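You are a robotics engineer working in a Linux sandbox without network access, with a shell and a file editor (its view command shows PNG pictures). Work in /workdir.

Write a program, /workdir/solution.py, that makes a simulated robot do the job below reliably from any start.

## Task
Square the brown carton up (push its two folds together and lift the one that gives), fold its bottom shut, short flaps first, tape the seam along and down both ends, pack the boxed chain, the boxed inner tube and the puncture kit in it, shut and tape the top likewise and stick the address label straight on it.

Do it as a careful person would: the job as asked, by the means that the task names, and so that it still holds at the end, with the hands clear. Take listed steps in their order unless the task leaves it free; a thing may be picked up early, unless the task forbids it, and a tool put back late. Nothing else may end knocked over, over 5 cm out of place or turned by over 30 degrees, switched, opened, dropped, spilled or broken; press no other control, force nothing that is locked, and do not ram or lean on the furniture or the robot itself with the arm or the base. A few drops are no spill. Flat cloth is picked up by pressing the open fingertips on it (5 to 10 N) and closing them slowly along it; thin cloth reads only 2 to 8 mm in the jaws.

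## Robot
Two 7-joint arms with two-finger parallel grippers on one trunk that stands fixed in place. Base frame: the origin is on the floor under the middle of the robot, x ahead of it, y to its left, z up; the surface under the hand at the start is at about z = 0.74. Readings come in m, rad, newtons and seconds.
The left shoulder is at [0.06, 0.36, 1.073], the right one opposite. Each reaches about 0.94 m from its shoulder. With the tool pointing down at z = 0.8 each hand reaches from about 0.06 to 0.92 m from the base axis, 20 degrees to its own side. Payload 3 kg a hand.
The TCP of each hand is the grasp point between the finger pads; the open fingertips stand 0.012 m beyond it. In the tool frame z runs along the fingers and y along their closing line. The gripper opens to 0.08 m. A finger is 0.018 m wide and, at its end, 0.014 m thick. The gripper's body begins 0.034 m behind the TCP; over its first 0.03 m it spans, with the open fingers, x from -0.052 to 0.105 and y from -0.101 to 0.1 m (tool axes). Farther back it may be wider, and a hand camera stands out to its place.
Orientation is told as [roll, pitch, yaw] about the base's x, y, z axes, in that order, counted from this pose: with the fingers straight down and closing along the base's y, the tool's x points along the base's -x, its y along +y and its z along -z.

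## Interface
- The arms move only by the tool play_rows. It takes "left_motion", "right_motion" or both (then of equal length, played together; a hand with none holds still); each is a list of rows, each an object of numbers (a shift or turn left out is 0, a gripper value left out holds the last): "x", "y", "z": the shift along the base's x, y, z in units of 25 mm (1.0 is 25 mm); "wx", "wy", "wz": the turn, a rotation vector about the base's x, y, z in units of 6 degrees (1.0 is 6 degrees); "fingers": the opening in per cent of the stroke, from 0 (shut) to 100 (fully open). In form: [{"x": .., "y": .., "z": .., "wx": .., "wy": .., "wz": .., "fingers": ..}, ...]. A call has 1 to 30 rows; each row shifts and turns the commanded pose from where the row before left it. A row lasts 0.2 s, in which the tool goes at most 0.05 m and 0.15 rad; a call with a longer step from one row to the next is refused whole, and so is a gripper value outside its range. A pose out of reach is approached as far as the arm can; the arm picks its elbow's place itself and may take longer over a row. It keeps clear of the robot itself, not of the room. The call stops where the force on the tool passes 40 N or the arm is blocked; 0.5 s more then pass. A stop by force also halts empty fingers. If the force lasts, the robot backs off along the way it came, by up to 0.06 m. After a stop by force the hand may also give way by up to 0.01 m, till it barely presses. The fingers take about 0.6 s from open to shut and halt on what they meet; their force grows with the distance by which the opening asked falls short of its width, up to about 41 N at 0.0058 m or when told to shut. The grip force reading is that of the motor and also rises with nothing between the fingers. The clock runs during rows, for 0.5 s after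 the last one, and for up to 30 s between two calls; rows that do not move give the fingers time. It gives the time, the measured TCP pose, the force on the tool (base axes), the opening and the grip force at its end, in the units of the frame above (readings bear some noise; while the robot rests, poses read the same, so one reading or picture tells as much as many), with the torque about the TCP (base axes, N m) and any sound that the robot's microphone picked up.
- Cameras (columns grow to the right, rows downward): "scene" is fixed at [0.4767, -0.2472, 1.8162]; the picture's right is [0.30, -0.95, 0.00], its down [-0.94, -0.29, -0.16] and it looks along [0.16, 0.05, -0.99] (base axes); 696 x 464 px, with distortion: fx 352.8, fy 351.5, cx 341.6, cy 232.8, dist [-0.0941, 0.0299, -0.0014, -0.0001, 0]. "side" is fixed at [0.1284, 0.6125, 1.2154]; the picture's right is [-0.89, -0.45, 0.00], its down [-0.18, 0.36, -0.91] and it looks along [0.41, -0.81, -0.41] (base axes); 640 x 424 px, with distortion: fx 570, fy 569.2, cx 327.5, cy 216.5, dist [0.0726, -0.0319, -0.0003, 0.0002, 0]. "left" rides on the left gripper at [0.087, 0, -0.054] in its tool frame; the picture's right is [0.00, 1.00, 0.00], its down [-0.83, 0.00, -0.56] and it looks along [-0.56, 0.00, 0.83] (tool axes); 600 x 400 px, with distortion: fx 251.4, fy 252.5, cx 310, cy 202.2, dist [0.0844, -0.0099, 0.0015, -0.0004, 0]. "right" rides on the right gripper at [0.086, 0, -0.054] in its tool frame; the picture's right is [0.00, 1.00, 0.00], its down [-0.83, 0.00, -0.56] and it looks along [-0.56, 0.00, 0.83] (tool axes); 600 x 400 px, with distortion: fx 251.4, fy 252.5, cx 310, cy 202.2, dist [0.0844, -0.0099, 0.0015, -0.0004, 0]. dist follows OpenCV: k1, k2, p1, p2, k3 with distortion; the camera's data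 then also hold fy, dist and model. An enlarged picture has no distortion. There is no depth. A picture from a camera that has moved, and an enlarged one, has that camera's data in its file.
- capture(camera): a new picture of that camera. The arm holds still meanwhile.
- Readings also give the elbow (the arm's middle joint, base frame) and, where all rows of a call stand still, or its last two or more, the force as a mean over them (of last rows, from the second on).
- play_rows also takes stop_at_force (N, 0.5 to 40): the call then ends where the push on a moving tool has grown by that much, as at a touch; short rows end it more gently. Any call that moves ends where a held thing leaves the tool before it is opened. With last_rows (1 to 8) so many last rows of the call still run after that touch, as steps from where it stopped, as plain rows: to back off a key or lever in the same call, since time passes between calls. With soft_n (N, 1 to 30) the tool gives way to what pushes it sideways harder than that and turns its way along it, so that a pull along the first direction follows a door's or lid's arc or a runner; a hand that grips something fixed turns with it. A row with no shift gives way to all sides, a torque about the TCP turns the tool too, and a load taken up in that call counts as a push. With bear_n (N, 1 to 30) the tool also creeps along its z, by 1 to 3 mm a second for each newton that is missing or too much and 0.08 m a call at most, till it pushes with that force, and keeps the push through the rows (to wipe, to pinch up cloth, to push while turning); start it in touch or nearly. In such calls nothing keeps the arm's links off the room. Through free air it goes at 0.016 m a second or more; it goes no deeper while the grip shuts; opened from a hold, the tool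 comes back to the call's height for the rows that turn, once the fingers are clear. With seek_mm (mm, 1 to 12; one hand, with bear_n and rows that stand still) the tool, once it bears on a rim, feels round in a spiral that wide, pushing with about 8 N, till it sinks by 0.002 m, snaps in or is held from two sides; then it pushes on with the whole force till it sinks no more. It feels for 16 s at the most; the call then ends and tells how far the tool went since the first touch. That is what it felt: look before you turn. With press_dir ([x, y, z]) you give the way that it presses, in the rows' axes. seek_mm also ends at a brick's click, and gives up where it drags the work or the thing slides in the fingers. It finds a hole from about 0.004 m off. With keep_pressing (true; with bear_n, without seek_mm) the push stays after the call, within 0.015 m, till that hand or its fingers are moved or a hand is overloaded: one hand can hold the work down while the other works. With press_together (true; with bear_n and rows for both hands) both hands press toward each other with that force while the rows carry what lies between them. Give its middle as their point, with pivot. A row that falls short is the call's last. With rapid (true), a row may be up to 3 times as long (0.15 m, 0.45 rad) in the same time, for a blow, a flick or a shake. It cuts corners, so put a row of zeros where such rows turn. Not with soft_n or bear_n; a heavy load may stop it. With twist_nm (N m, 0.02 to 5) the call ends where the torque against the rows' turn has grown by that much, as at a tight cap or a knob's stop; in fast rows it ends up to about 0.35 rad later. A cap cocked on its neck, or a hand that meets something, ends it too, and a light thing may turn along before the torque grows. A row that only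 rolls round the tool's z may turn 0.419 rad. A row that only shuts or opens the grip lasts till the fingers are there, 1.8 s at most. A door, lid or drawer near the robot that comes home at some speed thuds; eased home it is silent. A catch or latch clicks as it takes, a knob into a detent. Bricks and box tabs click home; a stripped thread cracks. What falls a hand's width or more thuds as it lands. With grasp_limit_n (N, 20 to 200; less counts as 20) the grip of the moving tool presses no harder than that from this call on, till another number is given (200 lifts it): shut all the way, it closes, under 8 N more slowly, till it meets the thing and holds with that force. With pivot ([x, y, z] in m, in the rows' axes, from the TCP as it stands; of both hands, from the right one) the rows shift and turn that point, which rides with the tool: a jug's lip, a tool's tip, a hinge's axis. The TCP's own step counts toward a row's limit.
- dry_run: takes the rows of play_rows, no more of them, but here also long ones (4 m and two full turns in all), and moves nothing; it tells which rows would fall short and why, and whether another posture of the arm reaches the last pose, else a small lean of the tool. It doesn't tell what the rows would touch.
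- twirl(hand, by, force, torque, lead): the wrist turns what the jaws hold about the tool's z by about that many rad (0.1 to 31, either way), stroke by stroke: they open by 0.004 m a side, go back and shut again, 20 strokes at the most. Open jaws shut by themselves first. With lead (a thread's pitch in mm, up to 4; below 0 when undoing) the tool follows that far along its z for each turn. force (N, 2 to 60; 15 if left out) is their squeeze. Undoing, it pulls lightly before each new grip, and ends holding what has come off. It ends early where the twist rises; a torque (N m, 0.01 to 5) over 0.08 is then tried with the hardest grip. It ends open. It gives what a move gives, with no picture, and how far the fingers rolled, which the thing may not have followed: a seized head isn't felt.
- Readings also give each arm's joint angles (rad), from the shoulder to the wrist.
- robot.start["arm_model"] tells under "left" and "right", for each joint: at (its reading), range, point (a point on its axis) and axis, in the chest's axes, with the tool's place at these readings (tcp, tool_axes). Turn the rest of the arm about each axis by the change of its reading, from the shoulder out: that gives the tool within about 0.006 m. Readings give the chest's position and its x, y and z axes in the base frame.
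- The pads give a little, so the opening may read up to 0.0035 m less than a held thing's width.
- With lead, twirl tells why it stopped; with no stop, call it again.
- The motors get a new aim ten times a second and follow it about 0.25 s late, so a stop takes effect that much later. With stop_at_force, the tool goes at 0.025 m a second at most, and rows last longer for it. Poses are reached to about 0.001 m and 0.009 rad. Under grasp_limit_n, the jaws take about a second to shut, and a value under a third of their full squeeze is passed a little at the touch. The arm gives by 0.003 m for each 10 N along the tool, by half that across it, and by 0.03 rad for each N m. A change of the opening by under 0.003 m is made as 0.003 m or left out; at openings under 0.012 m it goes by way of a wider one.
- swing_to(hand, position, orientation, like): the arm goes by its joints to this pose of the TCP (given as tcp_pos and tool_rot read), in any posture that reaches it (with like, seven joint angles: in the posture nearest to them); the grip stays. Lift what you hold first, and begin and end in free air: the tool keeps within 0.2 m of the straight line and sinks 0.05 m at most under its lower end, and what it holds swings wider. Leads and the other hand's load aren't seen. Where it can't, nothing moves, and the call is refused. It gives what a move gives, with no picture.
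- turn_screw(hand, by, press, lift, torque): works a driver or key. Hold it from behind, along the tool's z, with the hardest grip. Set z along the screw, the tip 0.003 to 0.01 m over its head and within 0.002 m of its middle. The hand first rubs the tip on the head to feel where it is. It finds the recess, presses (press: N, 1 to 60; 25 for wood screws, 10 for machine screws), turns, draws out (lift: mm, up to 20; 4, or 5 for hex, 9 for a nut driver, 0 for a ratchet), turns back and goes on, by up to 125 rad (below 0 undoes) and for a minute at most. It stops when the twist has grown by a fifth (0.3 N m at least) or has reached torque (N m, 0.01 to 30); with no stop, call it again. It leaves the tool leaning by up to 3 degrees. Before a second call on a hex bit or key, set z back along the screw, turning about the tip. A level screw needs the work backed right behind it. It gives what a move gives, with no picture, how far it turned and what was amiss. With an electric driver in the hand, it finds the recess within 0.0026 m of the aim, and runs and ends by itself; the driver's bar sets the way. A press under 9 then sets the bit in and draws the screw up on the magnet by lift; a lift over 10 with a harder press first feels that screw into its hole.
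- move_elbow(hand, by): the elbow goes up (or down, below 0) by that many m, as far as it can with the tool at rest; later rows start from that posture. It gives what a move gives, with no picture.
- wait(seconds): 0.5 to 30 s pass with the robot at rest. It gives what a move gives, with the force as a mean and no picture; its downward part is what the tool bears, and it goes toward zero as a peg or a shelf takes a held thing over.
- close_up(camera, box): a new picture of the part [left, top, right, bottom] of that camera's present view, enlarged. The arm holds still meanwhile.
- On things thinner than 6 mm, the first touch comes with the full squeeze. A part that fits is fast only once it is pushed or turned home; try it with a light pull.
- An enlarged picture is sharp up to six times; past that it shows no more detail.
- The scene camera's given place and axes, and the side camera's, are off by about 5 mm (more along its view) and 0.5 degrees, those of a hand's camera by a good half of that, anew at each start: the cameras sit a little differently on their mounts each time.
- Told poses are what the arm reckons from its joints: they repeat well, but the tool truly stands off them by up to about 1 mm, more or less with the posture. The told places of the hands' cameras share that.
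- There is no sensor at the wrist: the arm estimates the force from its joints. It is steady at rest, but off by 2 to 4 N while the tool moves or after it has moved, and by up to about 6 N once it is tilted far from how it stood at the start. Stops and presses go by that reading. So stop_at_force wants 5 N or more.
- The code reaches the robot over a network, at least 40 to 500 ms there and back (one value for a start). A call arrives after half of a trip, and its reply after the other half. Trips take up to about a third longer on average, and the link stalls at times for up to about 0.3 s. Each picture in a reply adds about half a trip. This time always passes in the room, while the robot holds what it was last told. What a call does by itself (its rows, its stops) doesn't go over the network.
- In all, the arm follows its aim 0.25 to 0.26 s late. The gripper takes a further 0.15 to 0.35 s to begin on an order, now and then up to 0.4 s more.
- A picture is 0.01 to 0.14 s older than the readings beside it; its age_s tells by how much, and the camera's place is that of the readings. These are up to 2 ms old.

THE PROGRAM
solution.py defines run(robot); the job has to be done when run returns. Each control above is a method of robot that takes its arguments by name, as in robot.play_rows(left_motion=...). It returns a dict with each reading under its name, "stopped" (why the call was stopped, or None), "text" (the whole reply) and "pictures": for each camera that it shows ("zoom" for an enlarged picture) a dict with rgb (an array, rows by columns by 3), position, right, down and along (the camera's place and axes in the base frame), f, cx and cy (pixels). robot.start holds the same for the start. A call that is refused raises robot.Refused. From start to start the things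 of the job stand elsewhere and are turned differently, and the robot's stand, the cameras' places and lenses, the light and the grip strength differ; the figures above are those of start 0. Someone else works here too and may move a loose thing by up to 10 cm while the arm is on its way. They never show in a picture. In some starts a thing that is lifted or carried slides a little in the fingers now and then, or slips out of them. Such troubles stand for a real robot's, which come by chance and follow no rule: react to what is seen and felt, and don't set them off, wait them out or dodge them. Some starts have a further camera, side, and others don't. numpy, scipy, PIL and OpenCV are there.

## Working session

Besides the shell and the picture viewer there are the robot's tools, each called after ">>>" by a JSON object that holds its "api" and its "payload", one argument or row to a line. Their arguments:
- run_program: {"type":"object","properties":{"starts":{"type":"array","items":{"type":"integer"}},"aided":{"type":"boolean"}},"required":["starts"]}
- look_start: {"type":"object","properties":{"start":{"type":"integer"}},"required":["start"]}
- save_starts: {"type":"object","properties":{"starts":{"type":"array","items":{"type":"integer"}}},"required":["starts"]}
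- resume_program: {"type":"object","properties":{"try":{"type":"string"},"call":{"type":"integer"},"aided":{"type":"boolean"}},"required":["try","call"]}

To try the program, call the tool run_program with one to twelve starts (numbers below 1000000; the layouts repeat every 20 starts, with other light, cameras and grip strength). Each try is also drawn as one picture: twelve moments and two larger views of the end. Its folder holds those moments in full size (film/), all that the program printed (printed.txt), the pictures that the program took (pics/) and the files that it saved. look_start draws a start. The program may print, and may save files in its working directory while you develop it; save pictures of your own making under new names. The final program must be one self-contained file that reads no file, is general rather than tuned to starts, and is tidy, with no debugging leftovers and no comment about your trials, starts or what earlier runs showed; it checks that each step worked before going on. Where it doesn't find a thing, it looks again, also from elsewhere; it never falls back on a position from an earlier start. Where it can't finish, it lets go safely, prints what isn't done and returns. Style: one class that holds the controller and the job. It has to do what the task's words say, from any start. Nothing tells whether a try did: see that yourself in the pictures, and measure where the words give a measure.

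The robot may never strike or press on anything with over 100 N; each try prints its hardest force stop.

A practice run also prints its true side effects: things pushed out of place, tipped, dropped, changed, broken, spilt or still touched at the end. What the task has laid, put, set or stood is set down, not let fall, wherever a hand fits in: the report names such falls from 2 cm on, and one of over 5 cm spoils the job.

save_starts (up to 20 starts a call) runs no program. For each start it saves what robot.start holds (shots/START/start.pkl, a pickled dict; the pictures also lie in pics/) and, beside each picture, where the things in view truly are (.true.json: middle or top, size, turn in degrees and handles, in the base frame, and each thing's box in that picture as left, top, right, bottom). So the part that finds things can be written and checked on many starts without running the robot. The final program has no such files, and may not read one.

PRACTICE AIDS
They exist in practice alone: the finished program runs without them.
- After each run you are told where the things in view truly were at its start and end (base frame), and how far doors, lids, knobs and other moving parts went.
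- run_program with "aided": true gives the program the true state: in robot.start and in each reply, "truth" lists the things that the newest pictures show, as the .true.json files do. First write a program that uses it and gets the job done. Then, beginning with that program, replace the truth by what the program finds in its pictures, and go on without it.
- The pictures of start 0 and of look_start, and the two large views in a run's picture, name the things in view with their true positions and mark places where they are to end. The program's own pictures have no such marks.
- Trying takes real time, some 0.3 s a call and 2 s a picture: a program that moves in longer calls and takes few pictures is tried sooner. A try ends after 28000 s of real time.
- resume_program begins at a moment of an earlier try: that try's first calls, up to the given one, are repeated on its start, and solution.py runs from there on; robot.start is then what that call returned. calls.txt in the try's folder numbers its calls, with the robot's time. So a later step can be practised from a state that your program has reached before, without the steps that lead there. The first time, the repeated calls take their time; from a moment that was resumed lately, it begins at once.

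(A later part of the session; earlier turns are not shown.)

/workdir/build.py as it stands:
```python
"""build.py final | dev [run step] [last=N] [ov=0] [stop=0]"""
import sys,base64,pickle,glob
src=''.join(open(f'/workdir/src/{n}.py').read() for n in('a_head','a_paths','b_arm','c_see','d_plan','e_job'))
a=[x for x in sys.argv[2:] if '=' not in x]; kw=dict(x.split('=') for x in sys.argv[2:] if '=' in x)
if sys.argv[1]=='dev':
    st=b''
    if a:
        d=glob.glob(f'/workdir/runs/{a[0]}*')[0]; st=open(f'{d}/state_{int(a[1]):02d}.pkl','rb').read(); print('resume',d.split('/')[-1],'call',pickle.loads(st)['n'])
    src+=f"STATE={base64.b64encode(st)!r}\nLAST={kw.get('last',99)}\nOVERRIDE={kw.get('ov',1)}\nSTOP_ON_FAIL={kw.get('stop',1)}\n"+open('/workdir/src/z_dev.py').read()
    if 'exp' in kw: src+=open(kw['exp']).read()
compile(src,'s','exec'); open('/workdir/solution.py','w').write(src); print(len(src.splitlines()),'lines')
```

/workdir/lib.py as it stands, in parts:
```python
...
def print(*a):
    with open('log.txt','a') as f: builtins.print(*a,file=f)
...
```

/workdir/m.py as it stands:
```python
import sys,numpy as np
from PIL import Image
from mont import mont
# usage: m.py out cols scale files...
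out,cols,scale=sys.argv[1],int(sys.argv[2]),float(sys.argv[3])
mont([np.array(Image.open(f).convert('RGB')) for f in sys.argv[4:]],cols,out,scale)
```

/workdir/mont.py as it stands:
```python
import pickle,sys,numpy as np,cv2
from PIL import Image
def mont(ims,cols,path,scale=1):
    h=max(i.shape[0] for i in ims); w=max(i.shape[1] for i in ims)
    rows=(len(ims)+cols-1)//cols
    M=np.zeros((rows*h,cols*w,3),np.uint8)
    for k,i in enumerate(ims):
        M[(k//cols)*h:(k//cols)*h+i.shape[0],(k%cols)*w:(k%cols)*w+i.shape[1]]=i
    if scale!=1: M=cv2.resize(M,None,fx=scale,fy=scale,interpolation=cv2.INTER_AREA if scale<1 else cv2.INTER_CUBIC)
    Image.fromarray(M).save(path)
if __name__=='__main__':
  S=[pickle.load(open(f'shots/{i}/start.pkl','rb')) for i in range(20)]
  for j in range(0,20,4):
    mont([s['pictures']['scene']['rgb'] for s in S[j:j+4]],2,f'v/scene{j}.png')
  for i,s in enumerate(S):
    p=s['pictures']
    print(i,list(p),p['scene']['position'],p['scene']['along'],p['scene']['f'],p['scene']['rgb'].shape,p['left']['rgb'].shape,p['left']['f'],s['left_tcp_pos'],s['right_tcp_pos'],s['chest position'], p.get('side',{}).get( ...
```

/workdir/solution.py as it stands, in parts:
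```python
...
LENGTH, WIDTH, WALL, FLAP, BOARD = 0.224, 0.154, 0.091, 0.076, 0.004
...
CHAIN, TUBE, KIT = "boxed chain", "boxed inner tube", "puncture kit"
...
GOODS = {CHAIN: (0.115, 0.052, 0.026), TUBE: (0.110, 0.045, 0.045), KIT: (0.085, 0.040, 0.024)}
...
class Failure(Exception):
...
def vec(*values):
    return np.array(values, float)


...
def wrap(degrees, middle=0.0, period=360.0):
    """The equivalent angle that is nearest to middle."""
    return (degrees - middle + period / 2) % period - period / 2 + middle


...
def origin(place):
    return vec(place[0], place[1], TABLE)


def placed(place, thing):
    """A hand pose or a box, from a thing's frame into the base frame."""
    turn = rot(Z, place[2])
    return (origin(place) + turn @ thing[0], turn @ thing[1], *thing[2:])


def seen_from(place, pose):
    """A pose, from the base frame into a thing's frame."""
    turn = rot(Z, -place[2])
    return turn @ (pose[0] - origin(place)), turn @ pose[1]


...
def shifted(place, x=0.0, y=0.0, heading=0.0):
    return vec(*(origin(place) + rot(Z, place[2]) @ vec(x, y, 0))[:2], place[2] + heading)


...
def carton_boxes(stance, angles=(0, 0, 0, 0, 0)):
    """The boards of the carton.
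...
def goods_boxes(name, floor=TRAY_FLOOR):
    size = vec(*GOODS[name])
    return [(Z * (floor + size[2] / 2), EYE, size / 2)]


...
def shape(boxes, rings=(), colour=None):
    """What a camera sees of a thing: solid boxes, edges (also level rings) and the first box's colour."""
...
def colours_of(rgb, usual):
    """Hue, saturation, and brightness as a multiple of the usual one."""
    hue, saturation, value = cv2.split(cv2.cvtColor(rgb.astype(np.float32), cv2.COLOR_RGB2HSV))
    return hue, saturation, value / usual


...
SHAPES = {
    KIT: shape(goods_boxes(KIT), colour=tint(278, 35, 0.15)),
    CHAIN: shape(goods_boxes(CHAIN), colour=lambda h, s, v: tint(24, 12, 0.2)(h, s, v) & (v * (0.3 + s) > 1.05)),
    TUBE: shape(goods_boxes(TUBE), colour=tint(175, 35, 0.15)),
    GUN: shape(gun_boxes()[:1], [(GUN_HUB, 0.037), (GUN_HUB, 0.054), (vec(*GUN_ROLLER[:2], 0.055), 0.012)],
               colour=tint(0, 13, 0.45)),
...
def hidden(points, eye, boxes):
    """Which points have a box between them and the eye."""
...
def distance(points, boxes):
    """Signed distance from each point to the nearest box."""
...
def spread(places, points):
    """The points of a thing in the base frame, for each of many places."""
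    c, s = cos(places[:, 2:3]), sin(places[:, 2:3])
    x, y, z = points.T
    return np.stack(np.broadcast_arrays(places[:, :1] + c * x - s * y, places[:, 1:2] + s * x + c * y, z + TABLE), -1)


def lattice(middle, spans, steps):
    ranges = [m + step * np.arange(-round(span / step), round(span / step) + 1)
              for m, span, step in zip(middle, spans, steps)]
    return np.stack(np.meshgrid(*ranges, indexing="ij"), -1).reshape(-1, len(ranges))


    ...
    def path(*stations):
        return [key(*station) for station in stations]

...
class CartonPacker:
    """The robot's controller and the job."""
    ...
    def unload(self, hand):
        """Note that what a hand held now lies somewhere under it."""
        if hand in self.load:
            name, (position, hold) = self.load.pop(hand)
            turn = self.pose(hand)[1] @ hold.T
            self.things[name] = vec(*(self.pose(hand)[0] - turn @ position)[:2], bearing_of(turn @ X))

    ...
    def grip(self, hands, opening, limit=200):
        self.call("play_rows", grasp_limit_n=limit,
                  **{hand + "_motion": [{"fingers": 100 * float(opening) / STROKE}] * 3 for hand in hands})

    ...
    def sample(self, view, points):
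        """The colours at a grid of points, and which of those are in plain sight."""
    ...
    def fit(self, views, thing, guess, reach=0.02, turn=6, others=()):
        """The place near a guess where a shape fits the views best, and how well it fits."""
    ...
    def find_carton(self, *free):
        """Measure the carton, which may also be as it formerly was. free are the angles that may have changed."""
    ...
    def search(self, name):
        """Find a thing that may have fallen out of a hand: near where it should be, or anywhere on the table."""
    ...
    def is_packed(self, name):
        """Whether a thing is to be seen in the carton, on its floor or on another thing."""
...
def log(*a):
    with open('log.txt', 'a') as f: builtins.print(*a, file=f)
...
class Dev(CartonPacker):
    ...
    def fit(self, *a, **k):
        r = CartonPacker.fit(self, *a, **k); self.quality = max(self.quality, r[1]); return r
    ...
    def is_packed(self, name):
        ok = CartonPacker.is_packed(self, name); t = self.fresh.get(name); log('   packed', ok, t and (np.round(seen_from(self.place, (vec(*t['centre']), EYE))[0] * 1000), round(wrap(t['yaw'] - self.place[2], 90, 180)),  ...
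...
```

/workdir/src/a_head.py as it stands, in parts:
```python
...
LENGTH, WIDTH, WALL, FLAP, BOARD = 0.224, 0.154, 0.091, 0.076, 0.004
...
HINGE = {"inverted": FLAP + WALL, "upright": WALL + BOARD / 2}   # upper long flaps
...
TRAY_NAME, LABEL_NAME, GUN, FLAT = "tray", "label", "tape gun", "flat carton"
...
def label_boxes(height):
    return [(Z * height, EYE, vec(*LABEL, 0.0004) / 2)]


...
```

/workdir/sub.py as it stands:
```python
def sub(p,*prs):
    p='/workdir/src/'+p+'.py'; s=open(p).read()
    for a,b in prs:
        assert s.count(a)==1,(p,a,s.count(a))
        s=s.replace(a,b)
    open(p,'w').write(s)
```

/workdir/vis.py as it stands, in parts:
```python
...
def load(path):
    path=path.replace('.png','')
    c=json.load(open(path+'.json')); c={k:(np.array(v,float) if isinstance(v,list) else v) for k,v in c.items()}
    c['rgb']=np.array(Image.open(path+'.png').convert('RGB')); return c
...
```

```bash
cd /workdir && sed -n '/^31[4-9] /p;/^32[0-7] /p' runs/083_start302/trace.txt | sed 's/ [bflr][BTW]-*[0-9]*//g' | cut -c1-240; echo; for s in 302 300; do echo $s; awk '$1>=88 && $1<='$([ $s = 302 ] && echo 140 || echo 300)' {printf "%s:%.1f%s ", $1,$2,($4=="play_rows"?"":substr($4,1,2))}' runs/082_start$s/calls.txt; echo; done; sed -n '/^8[0-9] /p;/^9[0-9] /p;/^10[0-9] /p' runs/083_start302/trace.txt | awk '{print $1,$2,$3,$4,$5}' | tr '\n' ';'
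```

```text
314 t0/867 capture locate lay_label [('rton', [0.646, -0.092, 0.787], -16.0, 90)]
315 t812/871 swing_to lay_label stick_label r p[ 0.675 -0.38   1.005] F[0.3, 0.2, 1.1] g0.0798 q[-0.82  0.47  0.66  1.82 -2.56 -0.38  0.38] [('rton', [0.646, -0.092, 0.787], -16.0, 90)]
316 t815/873 play_rows lay_label stick_label r p[ 0.675 -0.379  0.846] F[-0.4, 0.2, 0.2] g0.0399 q[-1.    0.9   0.82  1.9  -2.49 -0.04 -0.05] [('rton', [0.646, -0.092, 0.787], -16.0, 90)]
317 t818/875 play_rows lay_label stick_label r p[ 0.702 -0.367  0.84 ] F[-0.8, 0.2, 0.3] g0.0258 q[-0.87  0.91  0.74  1.8  -2.42 -0.07 -0.07] [('rton', [0.646, -0.092, 0.787], -16.0, 90)]
318 t819/878 play_rows lay_label stick_label r p[ 0.702 -0.367  0.841] F[-0.4, 0.4, 0.5] g0.0004 q[-0.87  0.91  0.74  1.8  -2.42 -0.06 -0.07] [('rton', [0.646, -0.092, 0.787], -16.0, 90)]
319 t824/884 play_rows lay_label stick_label r p[ 0.712 -0.362  0.972] F[0.7, 1.0, -1.2] g0.0004 q[-0.52  0.54  0.33  1.75 -2.24 -0.38  0.11] [('rton', [0.646, -0.092, 0.787], -16.0, 90)]
320 t826/888 play_rows lay_label stick_label r p[ 0.58  -0.189  0.956] F[-0.8, 0.8, 0.7] g0.0004 q[ 0.78  0.08 -0.49  2.42 -1.16  0.31  0.07] [('rton', [0.646, -0.092, 0.787], -16.0, 90)]
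321 t832/898 play_rows lay_label stick_label r p[ 0.567 -0.185  0.858] F[-1.9, -0.1, 1.0] g0.0004 q[ 0.92  0.34 -0.5   2.37 -2.11  0.53  1.2 ] [('rton', [0.646, -0.092, 0.787], -16.0, 90)]
322 t834/901 play_rows lay_label stick_label r p[ 0.567 -0.185  0.858] F[-1.7, -0.3, 2.6] g0.0122 q[ 0.92  0.34 -0.5   2.37 -2.11  0.53  1.19] [('rton', [0.646, -0.092, 0.787], -16.0, 90)]
323 t836/905 play_rows lay_label stick_label r p[ 0.529 -0.176  0.861] F[0.2, -0.3, 0.7] g0.0122 q[ 0.96  0.26 -0.47  2.48 -2.06  0.6   1.18] [('rton', [0.617, -0.091, 0.787], -21.0, 90)]
324 t838/921 play_rows step lay_label r p[ 0.528 -0.175  1.03 ] F[-0.4, -0.8, -0.1] g0.0122 q[ 0.99 -0.25 -0.51  2.57 -1.67  0.68  0.51] [('rton', [0.605, -0.09, 0.787], -26.0, 90)]
325 t841/924 swing_to lay_label stick_label r p[ 0.6   -0.262  1.02 ] F[-0.5, -0.2, 0.4] g0.0122 q[ 0.7   0.07 -0.53  2.13  0.04  0.95 -0.62] [('rton', [0.605, -0.09, 0.787], -26.0, 90)]
326 t845/926 play_rows travel watch l p[ 0.563 -0.027  1.081] F[-1.1, -0.1, 0.1] g0.0802 q[ 0.46  0.14  0.18  1.94  0.15  0.83 -0.59] r p[ 0.691 -0.303  1.08 ] F[-0.3, 1.5, -0.2] g0.0802 q[ 0.38  0.35 -0.42  1.6   0.39  1.36 -2.15] [('rton'
327 t847/928 play_rows travel watch l p[ 0.562 -0.028  1.081] F[-0.6, -0.1, -0.6] g0.0802 q[ 0.46  0.14  0.18  1.94  0.15  0.83 -0.59] r p[ 0.691 -0.303  1.08 ] F[-0.3, 1.6, -0.2] g0.0802 q[ 0.38  0.35 -0.42  1.6   0.39  1.36 -2.15] [('rton

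302
88:237.9 89:247.8wa 90:250.0 91:252.5 92:253.7 93:254.1ca 94:254.6ca 95:261.6 96:262.8 97:266.1 98:271.1 99:272.9 100:274.1 101:274.4ca 102:277.1 103:277.5ca 104:280.7 105:282.5 106:284.7 107:286.6 108:288.0 109:293.9 110:295.1 111:298.7 112:300.0 113:300.3ca 114:300.8ca 115:312.8 116:314.0 117:314.4ca 118:314.9ca 119:319.3 120:321.3 121:321.7ca 122:322.2ca 123:325.3 124:326.6 125:331.0 126:332.3 127:332.6ca 128:337.0 129:338.2 130:341.5 131:346.5 132:348.2 133:349.2 134:349.6ca 135:352.3 136:352.6ca 137:355.8 138:357.8 139:359.5 140:366.2 
300
88:213.5 89:213.6ca 90:213.7ca 91:221.6 92:223.3 93:226.3 94:231.0 95:232.5 96:233.3 97:233.3ca 98:235.5 99:235.6ca 100:238.2 101:239.7 102:241.1 103:247.7 104:248.6 105:249.6 106:250.7mo 107:250.8ca 108:252.7 109:254.1 110:257.4 111:260.4 112:260.4ca 113:262.2 114:265.4 115:266.8 116:272.1 117:273.6 118:279.2 119:282.3 120:285.5 121:288.8 122:290.0 123:291.1 124:292.3 125:294.8 126:297.2 127:299.9 128:304.1 129:306.2 130:307.2 131:308.9 132:310.4 133:311.6 134:318.2 135:319.8 136:320.5 137:324.2sw 138:325.1 139:325.2ca 140:325.3ca 141:332.6 142:333.3 143:334.3 144:335.2 145:336.2 146:337.1 147:337.2ca 148:337.3ca 149:338.1 150:338.9 151:343.1 152:344.1 153:347.4 154:348.3 155:348.4ca 156:348.4ca 157:355.0 158:355.9 159:356.0ca 160:356.1ca 161:359.5 162:360.4 163:361.2 164:362.0 165:362.8 166:363.5 167:363.6ca 168:363.6ca 169:366.7 170:367.6 171:371.9 172:372.8 173:372.9ca 174:386.3 175:387.6 176:389.8 177:391.3 178:392.3 179:395.2 180:397.4 181:399.3 182:400.2 183:400.3ca 184:400.4ca 185:405.7 186:406.6 187:409.6 188:414.3 189:415.7 190:416.4 191:416.5ca 192:418.9 193:419.0ca 194:421.7 195:423.4 196:425.4 197:426.9 198:428.1 199:433.8 200:434.7 201:437.6 202:438.6 203:438.6ca 204:438.7ca 205:451.8 206:452.8 207:452.8ca 208:452.9ca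 209:456.8 210:458.5 211:458.6ca 212:458.7ca 213:461.7 214:462.6 215:466.6 216:467.6 217:467.6ca 218:472.3 219:473.3 220:476.2 221:481.0 222:482.3 223:483.1 224:483.1ca 225:485.5 226:485.6ca 227:488.4 228:490.1 229:491.5 230:498.4 231:499.3 232:500.3 233:500.3ca 234:502.1 235:503.5 236:507.0 237:510.2 238:510.2ca 239:511.9 240:515.0 241:516.4 242:523.7 243:525.2 244:531.6 245:534.8 246:536.1 247:539.3 248:542.7 249:543.8 250:546.0 251:548.3 252:551.1 253:555.2 254:557.4 255:559.1 256:560.7 257:563.0 258:564.1 259:570.7 260:572.2 261:573.0 262:576.9sw 263:577.8 264:577.9ca 265:578.0ca 266:581.3 267:582.3 268:582.3ca 269:582.4ca 270:589.2 271:589.9 272:591.3 273:591.3ca 274:598.7 275:600.6 276:601.6 277:602.9 278:609.1 279:610.2 280:611.6 281:614.8 282:615.5 283:619.4sw 284:620.3 285:620.4ca 286:620.5ca 287:627.4 288:629.3 289:630.3 290:631.6 291:637.8 292:638.9 293:640.3 294:643.1 295:644.0 296:644.1ca 297:644.2ca 298:650.2 299:651.2 300:656.1 
80 t218/215 play_rows travel run_tape;81 t219/216 play_rows travel run_tape;82 t222/219 play_rows run_tape tape;83 t227/224 play_rows travel take_gun;84 t229/226 play_rows travel take_gun;85 t230/227 play_rows take take_gun;86 t0/229 capture locate take;87 t233/232 play_rows take take_gun;88 t0/233 capture stays stays;89 t236/236 play_rows take take_gun;90 t238/239 play_rows take take_gun;91 t240/241 play_rows step take;92 t247/253 play_rows travel run_tape;93 t248/255 play_rows travel run_tape;94 t0/256 capture measure_sag measure_sag;95 t251/259 play_rows feel_far_wall run_tape;96 t252/262 play_rows feel_far_wall run_tape;97 t256/267 play_rows run_tape tape;98 t259/271 play_rows run_tape tape;99 t0/272 capture measure_sag measure_sag;100 t261/275 play_rows run_tape tape;101 t265/281 play_rows run_tape tape;102 t266/284 play_rows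 run_tape tape;103 t272/293 play_rows run_tape tape;104 t274/296 play_rows run_tape tape;105 t280/305 play_rows run_tape tape;106 t284/312 play_rows round_near_edge run_tape;107 t287/317 play_rows run_tape tape;108 t291/323 play_rows run_tape tape;109 t292/325 play_rows run_tape tape;
```

```bash
cd /workdir && nproc && python3 build.py final && cp solution.py /tmp/sol.py && cat > pk_data.py <<'E'
import glob,re,pickle,os,ast
out=[]
G=['boxed chain','boxed inner tube','puncture kit']
for d in sorted(glob.glob('runs/07[0-9]*')+glob.glob('runs/08*')):
    if not os.path.exists(d+'/log.txt'): continue
    L=open(d+'/log.txt').read().splitlines(); step=None; inside=set(); first=None
    for i,l in enumerate(L):
        m=re.match(r'\[(\d+)\]',l)
        if m:
            step=int(m.group(1))
            if first is None: first=step
        m=re.match(r'\s+see\[(\d+)\] upright r0.018 \(([-\d.]+),([-\d.]+),([-\d.]+)\) \[([-\d ]+)\]',l)
        if m and step in (9,10,11,12) and first<=10:
            ang=[float(x) for x in m.group(5).split()]
            if ang[2]>-60: continue
            nxt=next((k for k in L[i+1:i+3] if 'packed' in k),'') if 'see[' not in (L[i+1] if i+1<len(L) else '') or 'r0.13' in L[i+1] else ''
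            if nxt and step>=10:
                t=re.search(r'array\(\[([^\]]+)\]',nxt)
                if t:
                    p=[float(x) for x in t.group(1).split(',')]
                    if abs(p[0])<110 and abs(p[1])<70: inside=inside|{G[step-10]}
            f=f'{d}/view_{int(m.group(1)):03d}.pkl'
            if os.path.exists(f): out.append((f,tuple(map(float,m.groups()[1:4])),ang,set(inside),step))
print(len(out)); pickle.dump(out,open('/tmp/pk.pkl','wb'))
from collections import Counter; print(Counter(len(o[3]) for o in out))
E
python3 pk_data.py; cat > pk_eval.py <<'E'
import pickle,sys,numpy as np,itertools
sys.path.insert(0,'/tmp')
from sol import *
from multiprocessing import Pool
import cv2; cv2.setNumThreads(1)
G=list(GOODS)
def one(o):
    f,place,ang,inside,step=o
    views,stance,guess,angles,free,tr,things,clutter=pickle.load(open(f,'rb'))
    s=CartonPacker.__new__(CartonPacker); s.place=vec(*place); s.stance='upright'; s.angles=vec(*ang)
    walls=[placed(s.place,b) for b in carton_boxes('upright',s.angles)]
    res={}
    n=len(inside)
    for name in G[max(0,n-1):n+1]:
        r=[]
        for reach,floor,x in itertools.product((0.025,0.06),(0.006,0.05),(0,-0.06)):
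            thing=shape(goods_boxes(name,floor),colour=SHAPES[name].colour)
            p,q=s.fit(views,thing,shifted(s.place,x,0,90),reach,600*reach,walls)
            ok=(abs(seen_from(s.place,(origin(p),EYE))[0])<(0.1,0.04,1)).all()
            centre,_,half=thing.boxes[0]
            top=spread(p[None],centre+lattice((0,0,1),(0.9,0.9,0),(0.15,0.15,1))*half)
            cm=[]
            for v in views:
                rgb,seen=s.sample(v,top)
                seen=seen&~hidden(top[0],v.eye,walls)[None]
                cm.append((round(float(seen.mean()),2),round(float(thing.colour(*colours_of(rgb,np.median(v.rgb[::8,::8].max(-1))))[seen].mean()),2) if seen.any() else 0))
            r.append((q*ok,reach,floor,x,cm,np.round(seen_from(s.place,(origin(p),EYE))[0][:2]*1000),round(wrap(p[2]-s.place[2],90,180))))
        res[name]=(name in inside,max(r,key=lambda t:t[0]),r)
    return f,res
if __name__=='__main__':
    D=pickle.load(open('/tmp/pk.pkl','rb'))
    with Pool() as p: R=p.map(one,D,1)
    pickle.dump(R,open('/tmp/pk_res.pkl','wb'))
    for name in G:
        for pos in (True,False):
            q=sorted([(r[name][1][0],f,r[name][1][1:]) for f,r in R if name in r and r[name][0]==pos],key=lambda t:t[0],reverse=not pos)
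            print(name,pos,len(q),np.round([t[0] for t in q[:14]],2))
            for t in q[:3]: print('    ',t[1],t[2])
E
time timeout 560 python3 pk_eval.py
```

```text
2
1759 lines
185
Counter({0: 61, 2: 53, 1: 38, 3: 33})
boxed chain True 36 [0.27 0.3  0.31 0.34 0.34 0.35 0.36 0.37 0.37 0.39 0.4  0.53 0.56 0.57]
     runs/070_start20/view_221.pkl (0.06, 0.006, -0.06, [(1.0, 0.0), (1.0, 0.3)], array([-12.,  -0.]), 90)
     runs/070_start29/view_359.pkl (0.06, 0.006, 0, [(1.0, 0.01), (0.47, 0.45)], array([65., -0.]), 92)
     runs/070_start31/view_252.pkl (0.06, 0.006, 0, [(0.79, 0.0), (0.62, 0.0)], array([-66., -34.]), 91)
boxed chain False 63 [0.42 0.41 0.41 0.4  0.4  0.4  0.39 0.39 0.39 0.39 0.39 0.39 0.38 0.38]
     runs/081_start201/view_192.pkl (0.06, 0.006, -0.06, [(0.73, 0.0), (0.5, 0.0)], array([-88., -38.]), 91)
     runs/072_start33/view_171.pkl (0.06, 0.006, -0.06, [(0.71, 0.0), (0.92, 0.0)], array([-88.,  16.]), 90)
     runs/072_start39/view_174.pkl (0.06, 0.006, -0.06, [(0.82, 0.0), (0.57, 0.0)], array([-87., -32.]), 93)
boxed inner tube True 55 [0.3  0.39 0.46 0.48 0.49 0.49 0.5  0.5  0.5  0.51 0.52 0.52 0.52 0.52]
     runs/083_start302/view_235.pkl (0.06, 0.006, -0.06, [(1.0, 0.13), (1.0, 0.15)], array([-0., -0.]), 92)
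     runs/072_start36/view_231.pkl (0.06, 0.006, -0.06, [(1.0, 0.92), (1.0, 0.83)], array([-2.,  2.]), 89)
     runs/070_start37/view_276.pkl (0.025, 0.006, 0, [(1.0, 0.81), (1.0, 0.84)], array([ 2., -0.]), 90)
boxed inner tube False 36 [0.16 0.16 0.15 0.15 0.15 0.14 0.14 0.14 0.14 0.14 0.14 0.14 0.14 0.14]
     runs/078_start125/view_221.pkl (0.06, 0.006, -0.06, [(0.76, 0.0), (0.91, 0.0)], array([-93.,  14.]), 91)
     runs/081_start213/view_219.pkl (0.06, 0.006, -0.06, [(0.33, 0.0), (1.0, 0.0)], array([-75., -10.]), 91)
     runs/083_start300/view_214.pkl (0.025, 0.006, -0.06, [(1.0, 0.0), (1.0, 0.0)], array([-69.,   1.]), 90)
puncture kit True 34 [0.44 0.45 0.47 0.47 0.48 0.48 0.49 0.51 0.52 0.52 0.52 0.53 0.53 0.53]
     runs/072_start36/view_250.pkl (0.025, 0.05, 0, [(1.0, 0.92), (1.0, 0.73)], array([-1.,  2.]), 90)
     runs/070_start25/view_290.pkl (0.025, 0.006, -0.06, [(0.49, 0.67), (1.0, 0.73)], array([-72.,   1.]), 88)
     runs/070_start20/view_259.pkl (0.06, 0.006, 0, [(0.33, 0.8), (1.0, 0.52)], array([-68.,   1.]), 89)
puncture kit False 52 [0.67 0.64 0.63 0.61 0.61 0.61 0.6  0.6  0.59 0.58 0.58 0.54 0.19 0.18]
     runs/070_start28/view_228.pkl (0.025, 0.006, -0.06, [(0.56, 0.7), (1.0, 0.86)], array([-69.,  -4.]), 89)
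     runs/070_start35/view_234.pkl (0.025, 0.006, -0.06, [(0.36, 0.93), (1.0, 0.92)], array([-68.,  -0.]), 89)
     runs/070_start31/view_271.pkl (0.06, 0.006, -0.06, [(0.91, 0.88), (1.0, 0.92)], array([-75.,  -3.]), 90)
real	2m48.738s
user	5m26.059s
sys	0m5.616s
```

```bash
cd /workdir && cat > pk2.py <<'E'
import pickle,numpy as np
R=[r for r in pickle.load(open('/tmp/pk_res.pkl','rb')) if '/070' not in r[0] and '083_start302' not in r[0]]
for name in ['boxed chain','boxed inner tube','puncture kit']:
  for pos in (True,False):
    q=[(r[name][1],f) for f,r in R if name in r and r[name][0]==pos]
    print(name,pos,len(q))
    print('  q  ',np.round(sorted([t[0][0] for t in q]),2))
    print('  col',np.round(sorted([max([c for s,c in t[0][4] if s>.25],default=0) for t in q]),2))
    if name=='boxed chain' and pos:
        for t in q: print('    ',t[1][5:],round(t[0][0],2),t[0][1:])
E
python3 pk2.py
```

```text
boxed chain True 25
  q   [0.53 0.56 0.57 0.57 0.57 0.59 0.59 0.6  0.6  0.61 0.61 0.62 0.62 0.62
 0.63 0.64 0.64 0.64 0.65 0.65 0.65 0.66 0.66 0.67 0.67]
  col [0.8  0.81 0.85 0.85 0.87 0.9  0.95 0.95 0.96 0.98 0.98 0.99 0.99 0.99
 0.99 1.   1.   1.   1.   1.   1.   1.   1.   1.   1.  ]
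     072_start21/view_217.pkl 0.64 (0.06, 0.006, 0, [(0.92, 0.76), (0.92, 0.95)], array([-68.,  -2.]), 91)
     072_start26/view_212.pkl 0.65 (0.06, 0.006, -0.06, [(0.92, 0.83), (0.85, 1.0)], array([-64.,  -1.]), 91)
     072_start26/view_224.pkl 0.61 (0.025, 0.006, -0.06, [(0.92, 0.91), (0.92, 1.0)], array([-64.,  -0.]), 89)
     072_start27/view_230.pkl 0.67 (0.06, 0.006, -0.06, [(0.54, 0.93), (1.0, 0.98)], array([-69.,   1.]), 91)
     072_start30/view_216.pkl 0.66 (0.025, 0.006, -0.06, [(0.92, 0.69), (0.92, 0.9)], array([-65.,  -0.]), 90)
     072_start32/view_225.pkl 0.56 (0.06, 0.006, 0, [(0.92, 0.59), (0.92, 0.8)], array([-64.,  -2.]), 90)
     072_start33/view_209.pkl 0.65 (0.06, 0.006, 0, [(0.61, 0.85), (1.0, 0.95)], array([-66.,   2.]), 89)
     072_start34/view_280.pkl 0.62 (0.025, 0.006, -0.06, [(0.61, 0.97), (1.0, 0.99)], array([-73.,   2.]), 89)
     072_start36/view_212.pkl 0.59 (0.025, 0.006, -0.06, [(0.5, 0.87), (1.0, 0.96)], array([-73.,   1.]), 89)
     072_start38/view_212.pkl 0.62 (0.025, 0.006, -0.06, [(0.83, 0.55), (0.92, 0.85)], array([-71.,   1.]), 89)
     072_start39/view_200.pkl 0.57 (0.025, 0.006, -0.06, [(0.92, 0.65), (0.92, 0.81)], array([-69.,   1.]), 91)
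     078_start105/view_287.pkl 0.64 (0.06, 0.006, -0.06, [(0.92, 0.75), (0.85, 1.0)], array([-63.,  -1.]), 92)
     078_start125/view_221.pkl 0.59 (0.06, 0.006, 0, [(0.87, 0.95), (0.92, 0.99)], array([-66.,   3.]), 91)
     081_start105/view_230.pkl 0.65 (0.06, 0.006, 0, [(0.92, 0.72), (0.92, 1.0)], array([-65.,  -0.]), 92)
     081_start201/view_243.pkl 0.66 (0.06, 0.006, -0.06, [(0.92, 0.88), (0.89, 1.0)], array([-66.,  -2.]), 91)
     081_start206/view_212.pkl 0.63 (0.025, 0.006, -0.06, [(0.85, 0.87), (0.85, 1.0)], array([-66.,  -1.]), 91)
     081_start206/view_224.pkl 0.61 (0.06, 0.006, -0.06, [(0.92, 0.87), (0.85, 0.99)], array([-69.,  -4.]), 92)
     081_start207/view_223.pkl 0.64 (0.025, 0.006, -0.06, [(0.85, 0.96), (0.92, 0.98)], array([-65.,   2.]), 91)
     081_start210/view_250.pkl 0.6 (0.06, 0.006, 0, [(0.92, 0.66), (0.92, 0.85)], array([-68.,   1.]), 90)
     081_start212/view_230.pkl 0.57 (0.06, 0.006, -0.06, [(0.92, 0.74), (0.92, 1.0)], array([-68.,   1.]), 89)
     081_start213/view_219.pkl 0.67 (0.025, 0.006, -0.06, [(0.36, 1.0), (1.0, 1.0)], array([-71.,  -2.]), 91)
     081_start214/view_226.pkl 0.62 (0.025, 0.006, -0.06, [(0.72, 0.98), (0.92, 1.0)], array([-69.,   1.]), 90)
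     081_start216/view_214.pkl 0.6 (0.06, 0.006, 0, [(0.46, 0.97), (1.0, 0.99)], array([-66.,  -3.]), 91)
     081_start218/view_211.pkl 0.53 (0.025, 0.006, -0.06, [(0.92, 0.92), (0.92, 1.0)], array([-66.,  -0.]), 91)
     083_start300/view_214.pkl 0.57 (0.025, 0.006, -0.06, [(0.92, 0.65), (0.92, 0.87)], array([-62.,  -2.]), 91)
boxed chain False 38
  q   [0.26 0.26 0.26 0.28 0.29 0.29 0.29 0.31 0.31 0.32 0.32 0.32 0.32 0.32
 0.33 0.33 0.33 0.33 0.33 0.33 0.33 0.35 0.35 0.36 0.36 0.37 0.37 0.37
 0.37 0.38 0.39 0.39 0.39 0.4  0.4  0.41 0.41 0.42]
  col [0.   0.   0.   0.   0.   0.   0.   0.   0.   0.   0.   0.   0.   0.
 0.   0.   0.   0.   0.   0.   0.02 0.06 0.08 0.12 0.18 0.19 0.25 0.5
 0.61 0.74 0.77 0.77 0.79 0.79 0.8  0.81 0.83 0.92]
boxed inner tube True 40
  q   [0.39 0.48 0.49 0.5  0.52 0.52 0.52 0.52 0.53 0.53 0.53 0.54 0.54 0.54
 0.54 0.54 0.55 0.55 0.55 0.56 0.56 0.56 0.56 0.57 0.57 0.57 0.57 0.57
 0.57 0.58 0.58 0.58 0.58 0.59 0.59 0.6  0.62 0.62 0.62 0.64]
  col [0.76 0.81 0.82 0.83 0.83 0.83 0.85 0.85 0.86 0.86 0.87 0.87 0.88 0.88
 0.88 0.89 0.89 0.89 0.89 0.89 0.89 0.89 0.9  0.91 0.91 0.92 0.92 0.92
 0.92 0.92 0.93 0.93 0.93 0.93 0.93 0.94 0.94 0.95 0.95 0.96]
boxed inner tube False 25
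  q   [0.12 0.13 0.13 0.13 0.13 0.13 0.13 0.13 0.13 0.13 0.14 0.14 0.14 0.14
 0.14 0.14 0.14 0.14 0.14 0.14 0.15 0.15 0.15 0.16 0.16]
  col [0. 0. 0. 0. 0. 0. 0. 0. 0. 0. 0. 0. 0. 0. 0. 0. 0. 0. 0. 0. 0. 0. 0. 0.
 0.]
puncture kit True 23
  q   [0.44 0.48 0.52 0.52 0.53 0.53 0.53 0.54 0.54 0.54 0.55 0.55 0.55 0.55
 0.55 0.55 0.55 0.56 0.56 0.57 0.57 0.57 0.58]
  col [0.72 0.73 0.74 0.78 0.78 0.78 0.79 0.8  0.8  0.82 0.82 0.82 0.82 0.83
 0.83 0.83 0.83 0.85 0.85 0.88 0.89 0.89 0.92]
puncture kit False 40
  q   [0.14 0.14 0.14 0.14 0.15 0.15 0.15 0.15 0.15 0.15 0.15 0.15 0.15 0.15
 0.15 0.15 0.15 0.15 0.16 0.16 0.16 0.16 0.16 0.16 0.16 0.16 0.16 0.16
 0.16 0.16 0.16 0.16 0.17 0.17 0.17 0.17 0.17 0.18 0.18 0.19]
  col [0. 0. 0. 0. 0. 0. 0. 0. 0. 0. 0. 0. 0. 0. 0. 0. 0. 0. 0. 0. 0. 0. 0. 0.
 0. 0. 0. 0. 0. 0. 0. 0. 0. 0. 0. 0. 0. 0. 0. 0.]
```

```bash
cd /workdir && cat > lb_eval.py <<'E'
import pickle,sys,numpy as np,glob,re,os
sys.path.insert(0,'/tmp')
from sol import *
from multiprocessing import Pool
import cv2; cv2.setNumThreads(1)
def data():
    out=[]
    for d in sorted(glob.glob('runs/07[0-9]*')+glob.glob('runs/08*')):
        if not os.path.exists(d+'/log.txt'): continue
        L=open(d+'/log.txt').read().splitlines(); step=None
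        for i,l in enumerate(L):
            m=re.match(r'\[(\d+)\]',l)
            if m: step=int(m.group(1))
            m=re.match(r'\s+see\[(\d+)\] upright r0.018 \(([-\d.]+),([-\d.]+),([-\d.]+)\) \[([-\d ]+)\]',l)
            if m and step in (15,16,17) and 'BAD' not in l:
                nxt=next((k for k in L[i+1:i+3] if k.startswith('   label') or k.startswith('   tape')),'')
                if not nxt: continue
                pos=nxt.startswith('   label') and '0.835]' in nxt
                out.append((f'{d}/view_{int(m.group(1)):03d}.pkl',tuple(map(float,m.groups()[1:4])),pos))
    return out
def one(o):
    f,place,pos=o
    views=pickle.load(open(f,'rb'))[0]
    s=CartonPacker.__new__(CartonPacker); s.place=vec(*place)
    thing=shape(label_boxes(HINGE["upright"]+BOARD/2),colour=SHAPES[LABEL_NAME].colour)
    label,q=s.fit(views,thing,shifted(s.place,-0.007,-0.036),0.04,15)
    return f,pos,q
if __name__=='__main__':
    with Pool() as p: R=p.map(one,data(),1)
    for pos in (True,False): print(pos,np.round(sorted(q for f,p,q in R if p==pos),2))
E
time timeout 560 python3 lb_eval.py; cat src/d_plan.py
```

```text
True [0.5  0.51 0.51 0.52 0.53 0.53 0.54 0.55 0.55 0.55 0.56 0.56 0.57 0.57
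 0.57 0.57 0.57 0.57 0.58 0.58 0.59 0.59 0.59 0.59 0.6  0.6  0.61 0.61
 0.61 0.61 0.61 0.61 0.62 0.62 0.62 0.62 0.62 0.62 0.62 0.62 0.62 0.62
 0.63 0.64 0.64 0.64 0.64 0.65 0.65 0.65 0.65 0.65 0.65 0.66 0.66 0.66
 0.66 0.67 0.67 0.68 0.68 0.69 0.69 0.7  0.7  0.71 0.72]
False [0.08 0.09 0.09 0.1  0.11 0.11 0.11 0.11 0.11 0.11 0.11 0.11 0.12 0.12
 0.12 0.12 0.12 0.12 0.12 0.12 0.12 0.12 0.12 0.12 0.12 0.12 0.12 0.12
 0.12 0.12 0.12 0.12 0.12 0.13 0.13 0.13 0.13 0.13 0.13 0.13 0.13 0.63
 0.66]
    # -------------------------------------------------------- choosing where to work

    def kinematics(self, hand, joints):
        """TCP positions, tool axes and Jacobians for many postures."""
        model = self.arms[hand]
        turn, shift = np.tile(self.chest[1], (len(joints), 1, 1)), np.tile(self.chest[0], (len(joints), 1))
        axes, points = [], []
        for axis, point, angle in zip(model["axis"], model["point"], (joints - model["at"]).T):
            axes.append(turn @ axis)
            points.append(turn @ point + shift)
            turn = turn @ rot(unit(vec(*axis)), np.degrees(angle))
            shift = points[-1] - turn @ point
        tcp, axes = turn @ model["tcp"] + shift, np.stack(axes, 1)
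        jacobian = np.concatenate([np.cross(axes, tcp[:, None] - np.stack(points, 1)), axes], 2)
        return tcp, turn @ np.transpose(model["tool_axes"]), jacobian.transpose(0, 2, 1)

    def joint_margin(self, path, posture, places):
        """For each place, how far the joints keep from their limits along a path; below 0 if out of reach."""
        margin = np.ones(len(places))
        for hand in SIDE:
            low, high = np.transpose(self.arms[hand]["range"])
            low[3] = 0.55                              # a straighter elbow adds no reach
            low[5] += 0.15                             # the arm does not swing its elbow to spare this joint
            joints = np.tile(posture, (len(places), 1))
            for number, (position, axes, _) in enumerate(key[hand] for key in path if hand in key):
                position, axes = spread(places, position[None])[:, 0], rot(Z, places[:, 2]) @ axes
                for left_to_go in range(9 if number else 22, -1, -1):
                    tcp, tool, jacobian = self.kinematics(hand, joints)
                    error = np.c_[position - tcp, Rotation.from_matrix(axes @ tool.transpose(0, 2, 1)).as_rotvec()]
                    ease = (np.exp((low - joints) / 0.3) - np.exp((joints - high) / 0.3)) * 0.15 * (left_to_go > 3)
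                    wanted = error[..., None] - jacobian @ ease[..., None]
                    step = ease + (jacobian.transpose(0, 2, 1) @ np.linalg.solve(
                        jacobian @ jacobian.transpose(0, 2, 1) + 1e-4 * np.eye(6), wanted))[..., 0]
                    joints = np.clip(joints + step / np.maximum(1, abs(step).max(1, keepdims=True) / 0.4), low, high)
                miss = np.linalg.norm(error * vec(1, 1, 1, 0.2, 0.2, 0.2), axis=1)
                spare = np.minimum(joints - low, high - joints).min(1)
                margin = np.minimum(margin, np.where(miss > 0.002, -10 * miss, spare))
        return margin

    def arm_gap(self, wrists, places):
        """For each place, how far either wrist keeps from the other arm, as seen from above."""
        gaps, ends = [], [spread(places, points)[..., :2] for points in wrists.transpose(1, 0, 2)]
        for hand, own, foreign in zip(SIDE, ends, ends[::-1]):
            shoulder = (self.chest[0] + self.chest[1] @ self.arms[hand]["point"][1])[:2]
            arm, way = own - shoulder, foreign - shoulder
            part = np.clip((way * arm).sum(-1) / (arm * arm).sum(-1), 0, 1)
            gaps.append(np.linalg.norm(way - part[..., None] * arm, axis=-1).min(1, initial=1))
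        return np.min(gaps, axis=0)

    def obstacles(self, without=()):
        return self.clutter + [placed(place, box) for name, place in self.things.items() if name not in without
                               for box in SOLIDS[name]]

    def rate(self, job, places):
        """How well each place suits a piece of work: 1 is ample and 0 is the limit."""
        if isinstance(job, dict):
            return np.max([self.rate(way, places) for way in job.values()], axis=0)

        def room(points, boxes):
            return lambda some: distance(spread(some, points), boxes).min(1) / 0.02

        feet, obstacles = job.carton[job.carton[:, 2] < 0.005], self.obstacles()
        tests = [lambda some: (spread(some, feet)[..., 0].min(1) - self.edge + job.overhang) / 0.02,
                 lambda some: (self.arm_gap(job.wrists, some) - 0.14) / 0.04,
                 room(job.low[::9], obstacles), room(job.carton[::15], job.visitors),
                 room(job.low, obstacles), room(job.carton, job.visitors)]
        tests += [lambda some, part=part: self.joint_margin(*part, some) / 0.2 for part in job.parts]
        rating = np.ones(len(places))
        for test in tests:
            hopeful = np.flatnonzero(rating >= min(0, rating.max() - 0.3))
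            for part in np.array_split(hopeful, 1 + len(hopeful) // 300):
                rating[part] = np.minimum(rating[part], test(places[part]))
        return rating

    def best_place(self, jobs):
        """A place that suits the next piece of work, and as many of the following ones as can be."""
        places = lattice((0.56, -0.12, -4), (0.11, 0.21, 20), (0.01, 0.014, 5))
        rating = self.rate(jobs[0], places)
        places, rating = (a[rating >= min(0.4, rating.max())] for a in (places, rating))
        for job in jobs[1:]:
            further = np.minimum(rating, self.rate(job, places))
            if further.max() < 0.4:
                break
            places, rating = places[further >= 0.4], further[further >= 0.4]
        crowd = apart(places[:, None], places) < 0.025
        return places[np.argmax(rating + 0.01 * (crowd @ rating) - 0.008 * abs(places[:, 2] + 4))]

    @staticmethod
    def standing_ways(aside=0.0, *parts):
        """The hands may turn the lying carton over different parts of their swing."""
        return {swing: work(flat_boxes() if parts else carton_boxes("lying"), *parts,
                            ([{hand: (p + Y * aside, *rest) for hand, (p, *rest) in key.items()}
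                              for path in standing_up(swing) for key in path][::2], BESIDE), overhang=0.06)
                for swing in (29, 21)}

    def squaring_ways(self):
        _, bend, ease = squaring()
        return self.standing_ways(-0.025, ([at_folds(0.193, -0.193)] + bend[::3] + ease[::3] + ease[-2:], BESIDE))

    def taping_job(self, stance):
        paths = taping(stance)
        gun = paths.far_end[:2] + paths.rise[-1:] + paths.second_half[::6] + paths.descent + paths.away[:1]
        return work(carton_boxes(stance, (90, 90, 45, 45, 0)), (gun, WITH_GUN),
                    ([{"left": holding(0, 0.06, HINGE[stance], flank(1, 40))}], BESIDE),
                    errand=self.gun_errand())

    def gun_errand(self):
        return [key_at(self.things[GUN], {"right": (GUN_GRIP, down(0), None)})]

    @staticmethod
    def turning_job():
        return work(carton_boxes("inverted"),
                    *(([key for path in flip for key in path][::2], BESIDE) for flip in turning_over()))

    @staticmethod
    def splaying_job():
        return work(carton_boxes("upright"), (splaying()[0][::3], BESIDE))

    def packing_ways(self, name):
        """For each hand that can pick a thing up: how it does so, and what that asks of the carton's place."""
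        ways, place = {}, self.things[name]
        for hand, side in SIDE.items():
            margins = {yaw: self.joint_margin([raised(grasping(name, hand, yaw), z) for z in (0.2, 0)],
                                              ABOVE[:6] + (-math.radians(abs(yaw)),), place[None])[0]
                       for yaw in (0, -180 * side)}
            yaw = max(margins, key=lambda y: margins[y] + 0.2 * (y == 0))
            if margins[yaw] > 0.05:
                fetch = [key_at(place, raised(grasping(name, hand, yaw), z)) for z in (0, 0.04, 0.08, 0.12)]
                ways[hand, yaw] = work(carton_boxes("upright", (0, 0, -79, -79, 0)),
                                       ([raised(lowering(name, hand), z) for z in (0.2, 0)], BESIDE), errand=fetch)
        if not ways:
            raise Failure(f"the {name} is out of reach")
        return ways

    @staticmethod
    def shutting_job():
        return work(carton_boxes("upright"),
                    ([short_fold("upright", 0, 0.1, 0.012), short_fold("upright", 135, 0.036)], BESIDE),
                    (scooping("left")[:6] + scooping("right")[:6], BESIDE))

    def labelling_job(self, aside=0.0):
        boxes = [(centre + Y * aside, *rest) for centre, *rest in carton_boxes("upright", (90, 90, 90, 90, 0))]
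        return work(boxes, (laying(HINGE["upright"])[::3], WITH_LABEL),
                    errand=[key_at(self.things[LABEL_NAME], key) for key in peeling()])

real	0m54.361s
user	1m43.304s
sys	0m3.056s
```

```bash
cd /workdir && grep -h "^   label" runs/07*/log.txt runs/08*/log.txt | grep -v "0.835\]"; python3 - <<'E'
from sub import sub
sub('e_job',('''        """Whether a thing is to be seen in the carton, on its floor or on another thing."""
        views = self.find_carton()
''','''        """Whether a thing left the hand at the carton and is to be seen in it, on its floor or on another thing."""
        def within(points, margin):
            inner = vec(LENGTH - BOARD, WIDTH - BOARD, 1) / 2 + margin
            return distance(points, [placed(self.place, (np.zeros(3), EYE, inner))]).max() < 0

        if not within(origin(self.things[name]), 0.12):
            return False
        views = self.find_carton()
'''),
('''            if quality > 0.36 and (abs(seen_from(self.place, (origin(place), EYE))[0]) < (0.1, 0.04, 1)).all():
''','''            if quality > PACKED_FIT[name] and within(spread(place[None], thing.points), 0.008):
'''),
('''        self.grip([hand], GOODS[name][1] + 0.009)
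        del self.load[hand]
''','''        self.grip([hand], GOODS[name][1] + 0.009)
        self.unload(hand)
'''))
sub('a_head',('''CARTON_FIT = 0.18                                 # the least fit that counts as seeing the carton
''','''CARTON_FIT = 0.18                                 # the least fit that counts as seeing the carton
PACKED_FIT = {CHAIN: 0.46, TUBE: 0.3, KIT: 0.3}   # likewise for things in it; the chain has the colour of lit board
'''))
E
python3 build.py final && cp solution.py /tmp/sol.py && awk 'length>120' solution.py; cat > pk3.py <<'E'
import pickle,sys,numpy as np
sys.path.insert(0,'/tmp')
from sol import *
from multiprocessing import Pool
import cv2; cv2.setNumThreads(1)
G=list(GOODS)
def one(o):
    f,place,ang,inside,step=o
    views=pickle.load(open(f,'rb'))[0]
    s=CartonPacker.__new__(CartonPacker); s.place=vec(*place); s.stance='upright'; s.angles=vec(*ang)
    s.find_carton=lambda:views; s.things={n:s.place for n in G}; n=len(inside)
    return [(f,name,name in inside,s.is_packed(name)) for name in G[max(0,n-1):n+1]]
if __name__=='__main__':
    D=[d for d in pickle.load(open('/tmp/pk.pkl','rb')) if '/070' not in d[0] and not ('083_start302' in d[0] and d[4]>10)]
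    with Pool() as p: R=sum(p.map(one,D,1),[])
    print(len(R),[r for r in R if r[2]!=r[3]])
E
time python3 pk3.py; ls runs/082_start300/pics | grep png | sed -n '30,62p' | tr '\n' ' '
```

```text
   label (array([ -1., -36.]), np.float64(-0.5)) [0.629, -0.176, 0.836] -117.0 1
   label (array([ -1., -36.]), np.float64(-1.2)) [0.629, -0.176, 0.836] -117.0 1
1766 lines
194 []
121_right.png 130_right.png 135_right.png 166_left.png 167_right.png 175_left.png 176_right.png 183_left.png 184_right.png 188_left.png 189_right.png 196_left.png 197_right.png 202_right.png 213_left.png 214_right.png 222_right.png 224_right.png 235_left.png 236_right.png 239_left.png 240_right.png 244_left.png 245_right.png 250_right.png 258_right.png 260_right.png 267_right.png 273_right.png 301_left.png 302_right.png 305_left.png 306_right.png 
real	1m25.209s
user	2m44.906s
sys	0m2.986s
```

```bash
cd /workdir && P=runs/082_start300/pics; python3 m.py v/a.png 3 0.7 $P/121_right.png $P/130_right.png $P/135_right.png $P/166_left.png $P/167_right.png $P/202_right.png $P/260_right.png $P/267_right.png $P/273_right.png; grep -n "^def taping" -A62 src/a_paths.py
```

```text
138:def taping(stance, sag=0.0, twist=17.0, slide=0.0):
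139-    """The gun's paths: up the far end, over its edge, along the seam, round and down the near end, the cut, away.
140-
141-    At last it comes forward again, where the wrist can level it without turning over.
142-    sag and slide tell how far the gun has turned in the jaws and slid out of them.
143-    A station is the roller's place, the gun's pitch and how far the hand rolls on beyond that:
144-    the handle then wedges between the jaws, which is what presses the roller on an end wall.
145-    On the upright carton the tails stop half way down, where those of the bottom begin.
146-    """
147-    def key(x, z, pitch, roll=0.0):
148-        roller, axes = vec(x, 0, HINGE[stance] + BOARD / 2 + z), rot(Y, pitch) @ np.column_stack([-Z, X, -Y])
149-        grip = roller + axes @ (GUN_GRIP - GUN_ROLLER - X * slide)
150-        return {"right": (grip, rot(Y, roll) @ axes @ gun_hold(sag), None)}
151-
152-    def path(*stations):
153-        return [key(*station) for station in stations]
154-
155-    wall, back = (LENGTH + BOARD) / 2 + 0.012, -0.7 * twist
156-    start, end = (-0.054, -0.054) if stance == "inverted" else (-0.042, -0.041)
157-    return SimpleNamespace(
158-        far_end=path((wall + 0.022, 0.04, 0), (wall + 0.016, start, 0), (wall - 0.004, start, 0)),
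159-        rise=path((wall, start, 0, twist), (wall, -0.004, 0, twist)),
160-        corner=path((wall, -0.006, 0), (wall, 0, 0), (0.124, 0.009, 0), (0.119, 0.0145, 0), (0.112, 0.0145, 0)),
161-        landing=path((0.112, 0.0145, 0), (0.106, 0.0145, 0), (0.104, 0.008, 0)),
162-        first_half=path((0.104, 0.008, 0), (0, 0.008, 0)),
163-        second_half=path(*((-0.108 * part, 0.008 - 0.0025 * part, -58 * part) for part in np.linspace(0, 1, 13))),
164-        rounding=path((-0.111, 0.015, -59), (-0.127, 0.014, -62), (-0.136, 0.004, -66), (-0.136, -0.007, -66)),
165-        descent=path((0.003 - wall, -0.011, -66), (0.001 - wall, 0.0012 * back - 0.011, -66, back),
166-                     (0.001 - wall, end, -66, back)),
167-        cut=path(*((-wall - gap, end, pitch, back)
168-                   for gap, pitch in ((0, -54), (0.001, -42), (0.003, -36), (0.005, -30), (0.007, -24)))),
169-        away=path((-0.18, end, -30, back), (-0.18, 0.04, -25)),
170-        forward=path((0.06, 0.06, 0)))
171-
172-
173-def lowering(name, hand):
174-    """Where a hand lets go of a thing in the carton: the chain at the near end, the others stacked in the middle."""
175-    x, floor, roll = {CHAIN: (-0.035, 0.008, 28), TUBE: (0.001, 0.005, 0), KIT: (0.001, 0.05, 0)}[name]
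176-    _, width, height = GOODS[name]
177-    z = floor + (height - 0.002) * cos(roll) + width / 2 * sin(roll)
178-    return {hand: (vec(x, 0, z), rot(Y, roll) @ down(-90 * SIDE[hand]) @ rot(Y, 15), None)}
179-
180-
181-def grasping(name, hand, yaw, floor=TRAY_FLOOR):
182-    """The open jaws round the top of a thing that is to be packed."""
183-    _, width, height = GOODS[name]
184-    return {hand: (Z * (floor + height - 0.002), down(yaw) @ rot(Y, 15), min(width + 0.018, 0.062))}
185-
186-
187-def pinching_ends(opening):
188-    """The jaws of both hands round the short flaps of the upright carton."""
189-    return both(lambda s: (vec(-s * LENGTH / 2, s * 0.038, 0.152), flank(s, 14), opening))
190-
191-
192-def label_hand(point, pitch, opening=None):
193-    """The right hand with its jaws one above the other, pointing along +x and down."""
194-    return {"right": (point, rot(Y, -pitch) @ down(90), opening)}
195-
196-
197-def peeling(height=LABEL_HEIGHT):
198-    """The way of the jaws round the label's free end, which the lower pad then lifts along its arc."""
199-    edge = vec(-LABEL[0] / 2, 0, height)
200-    return [label_hand(edge + vec(x, 0, z), 45, opening) for x, z, opening in
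```

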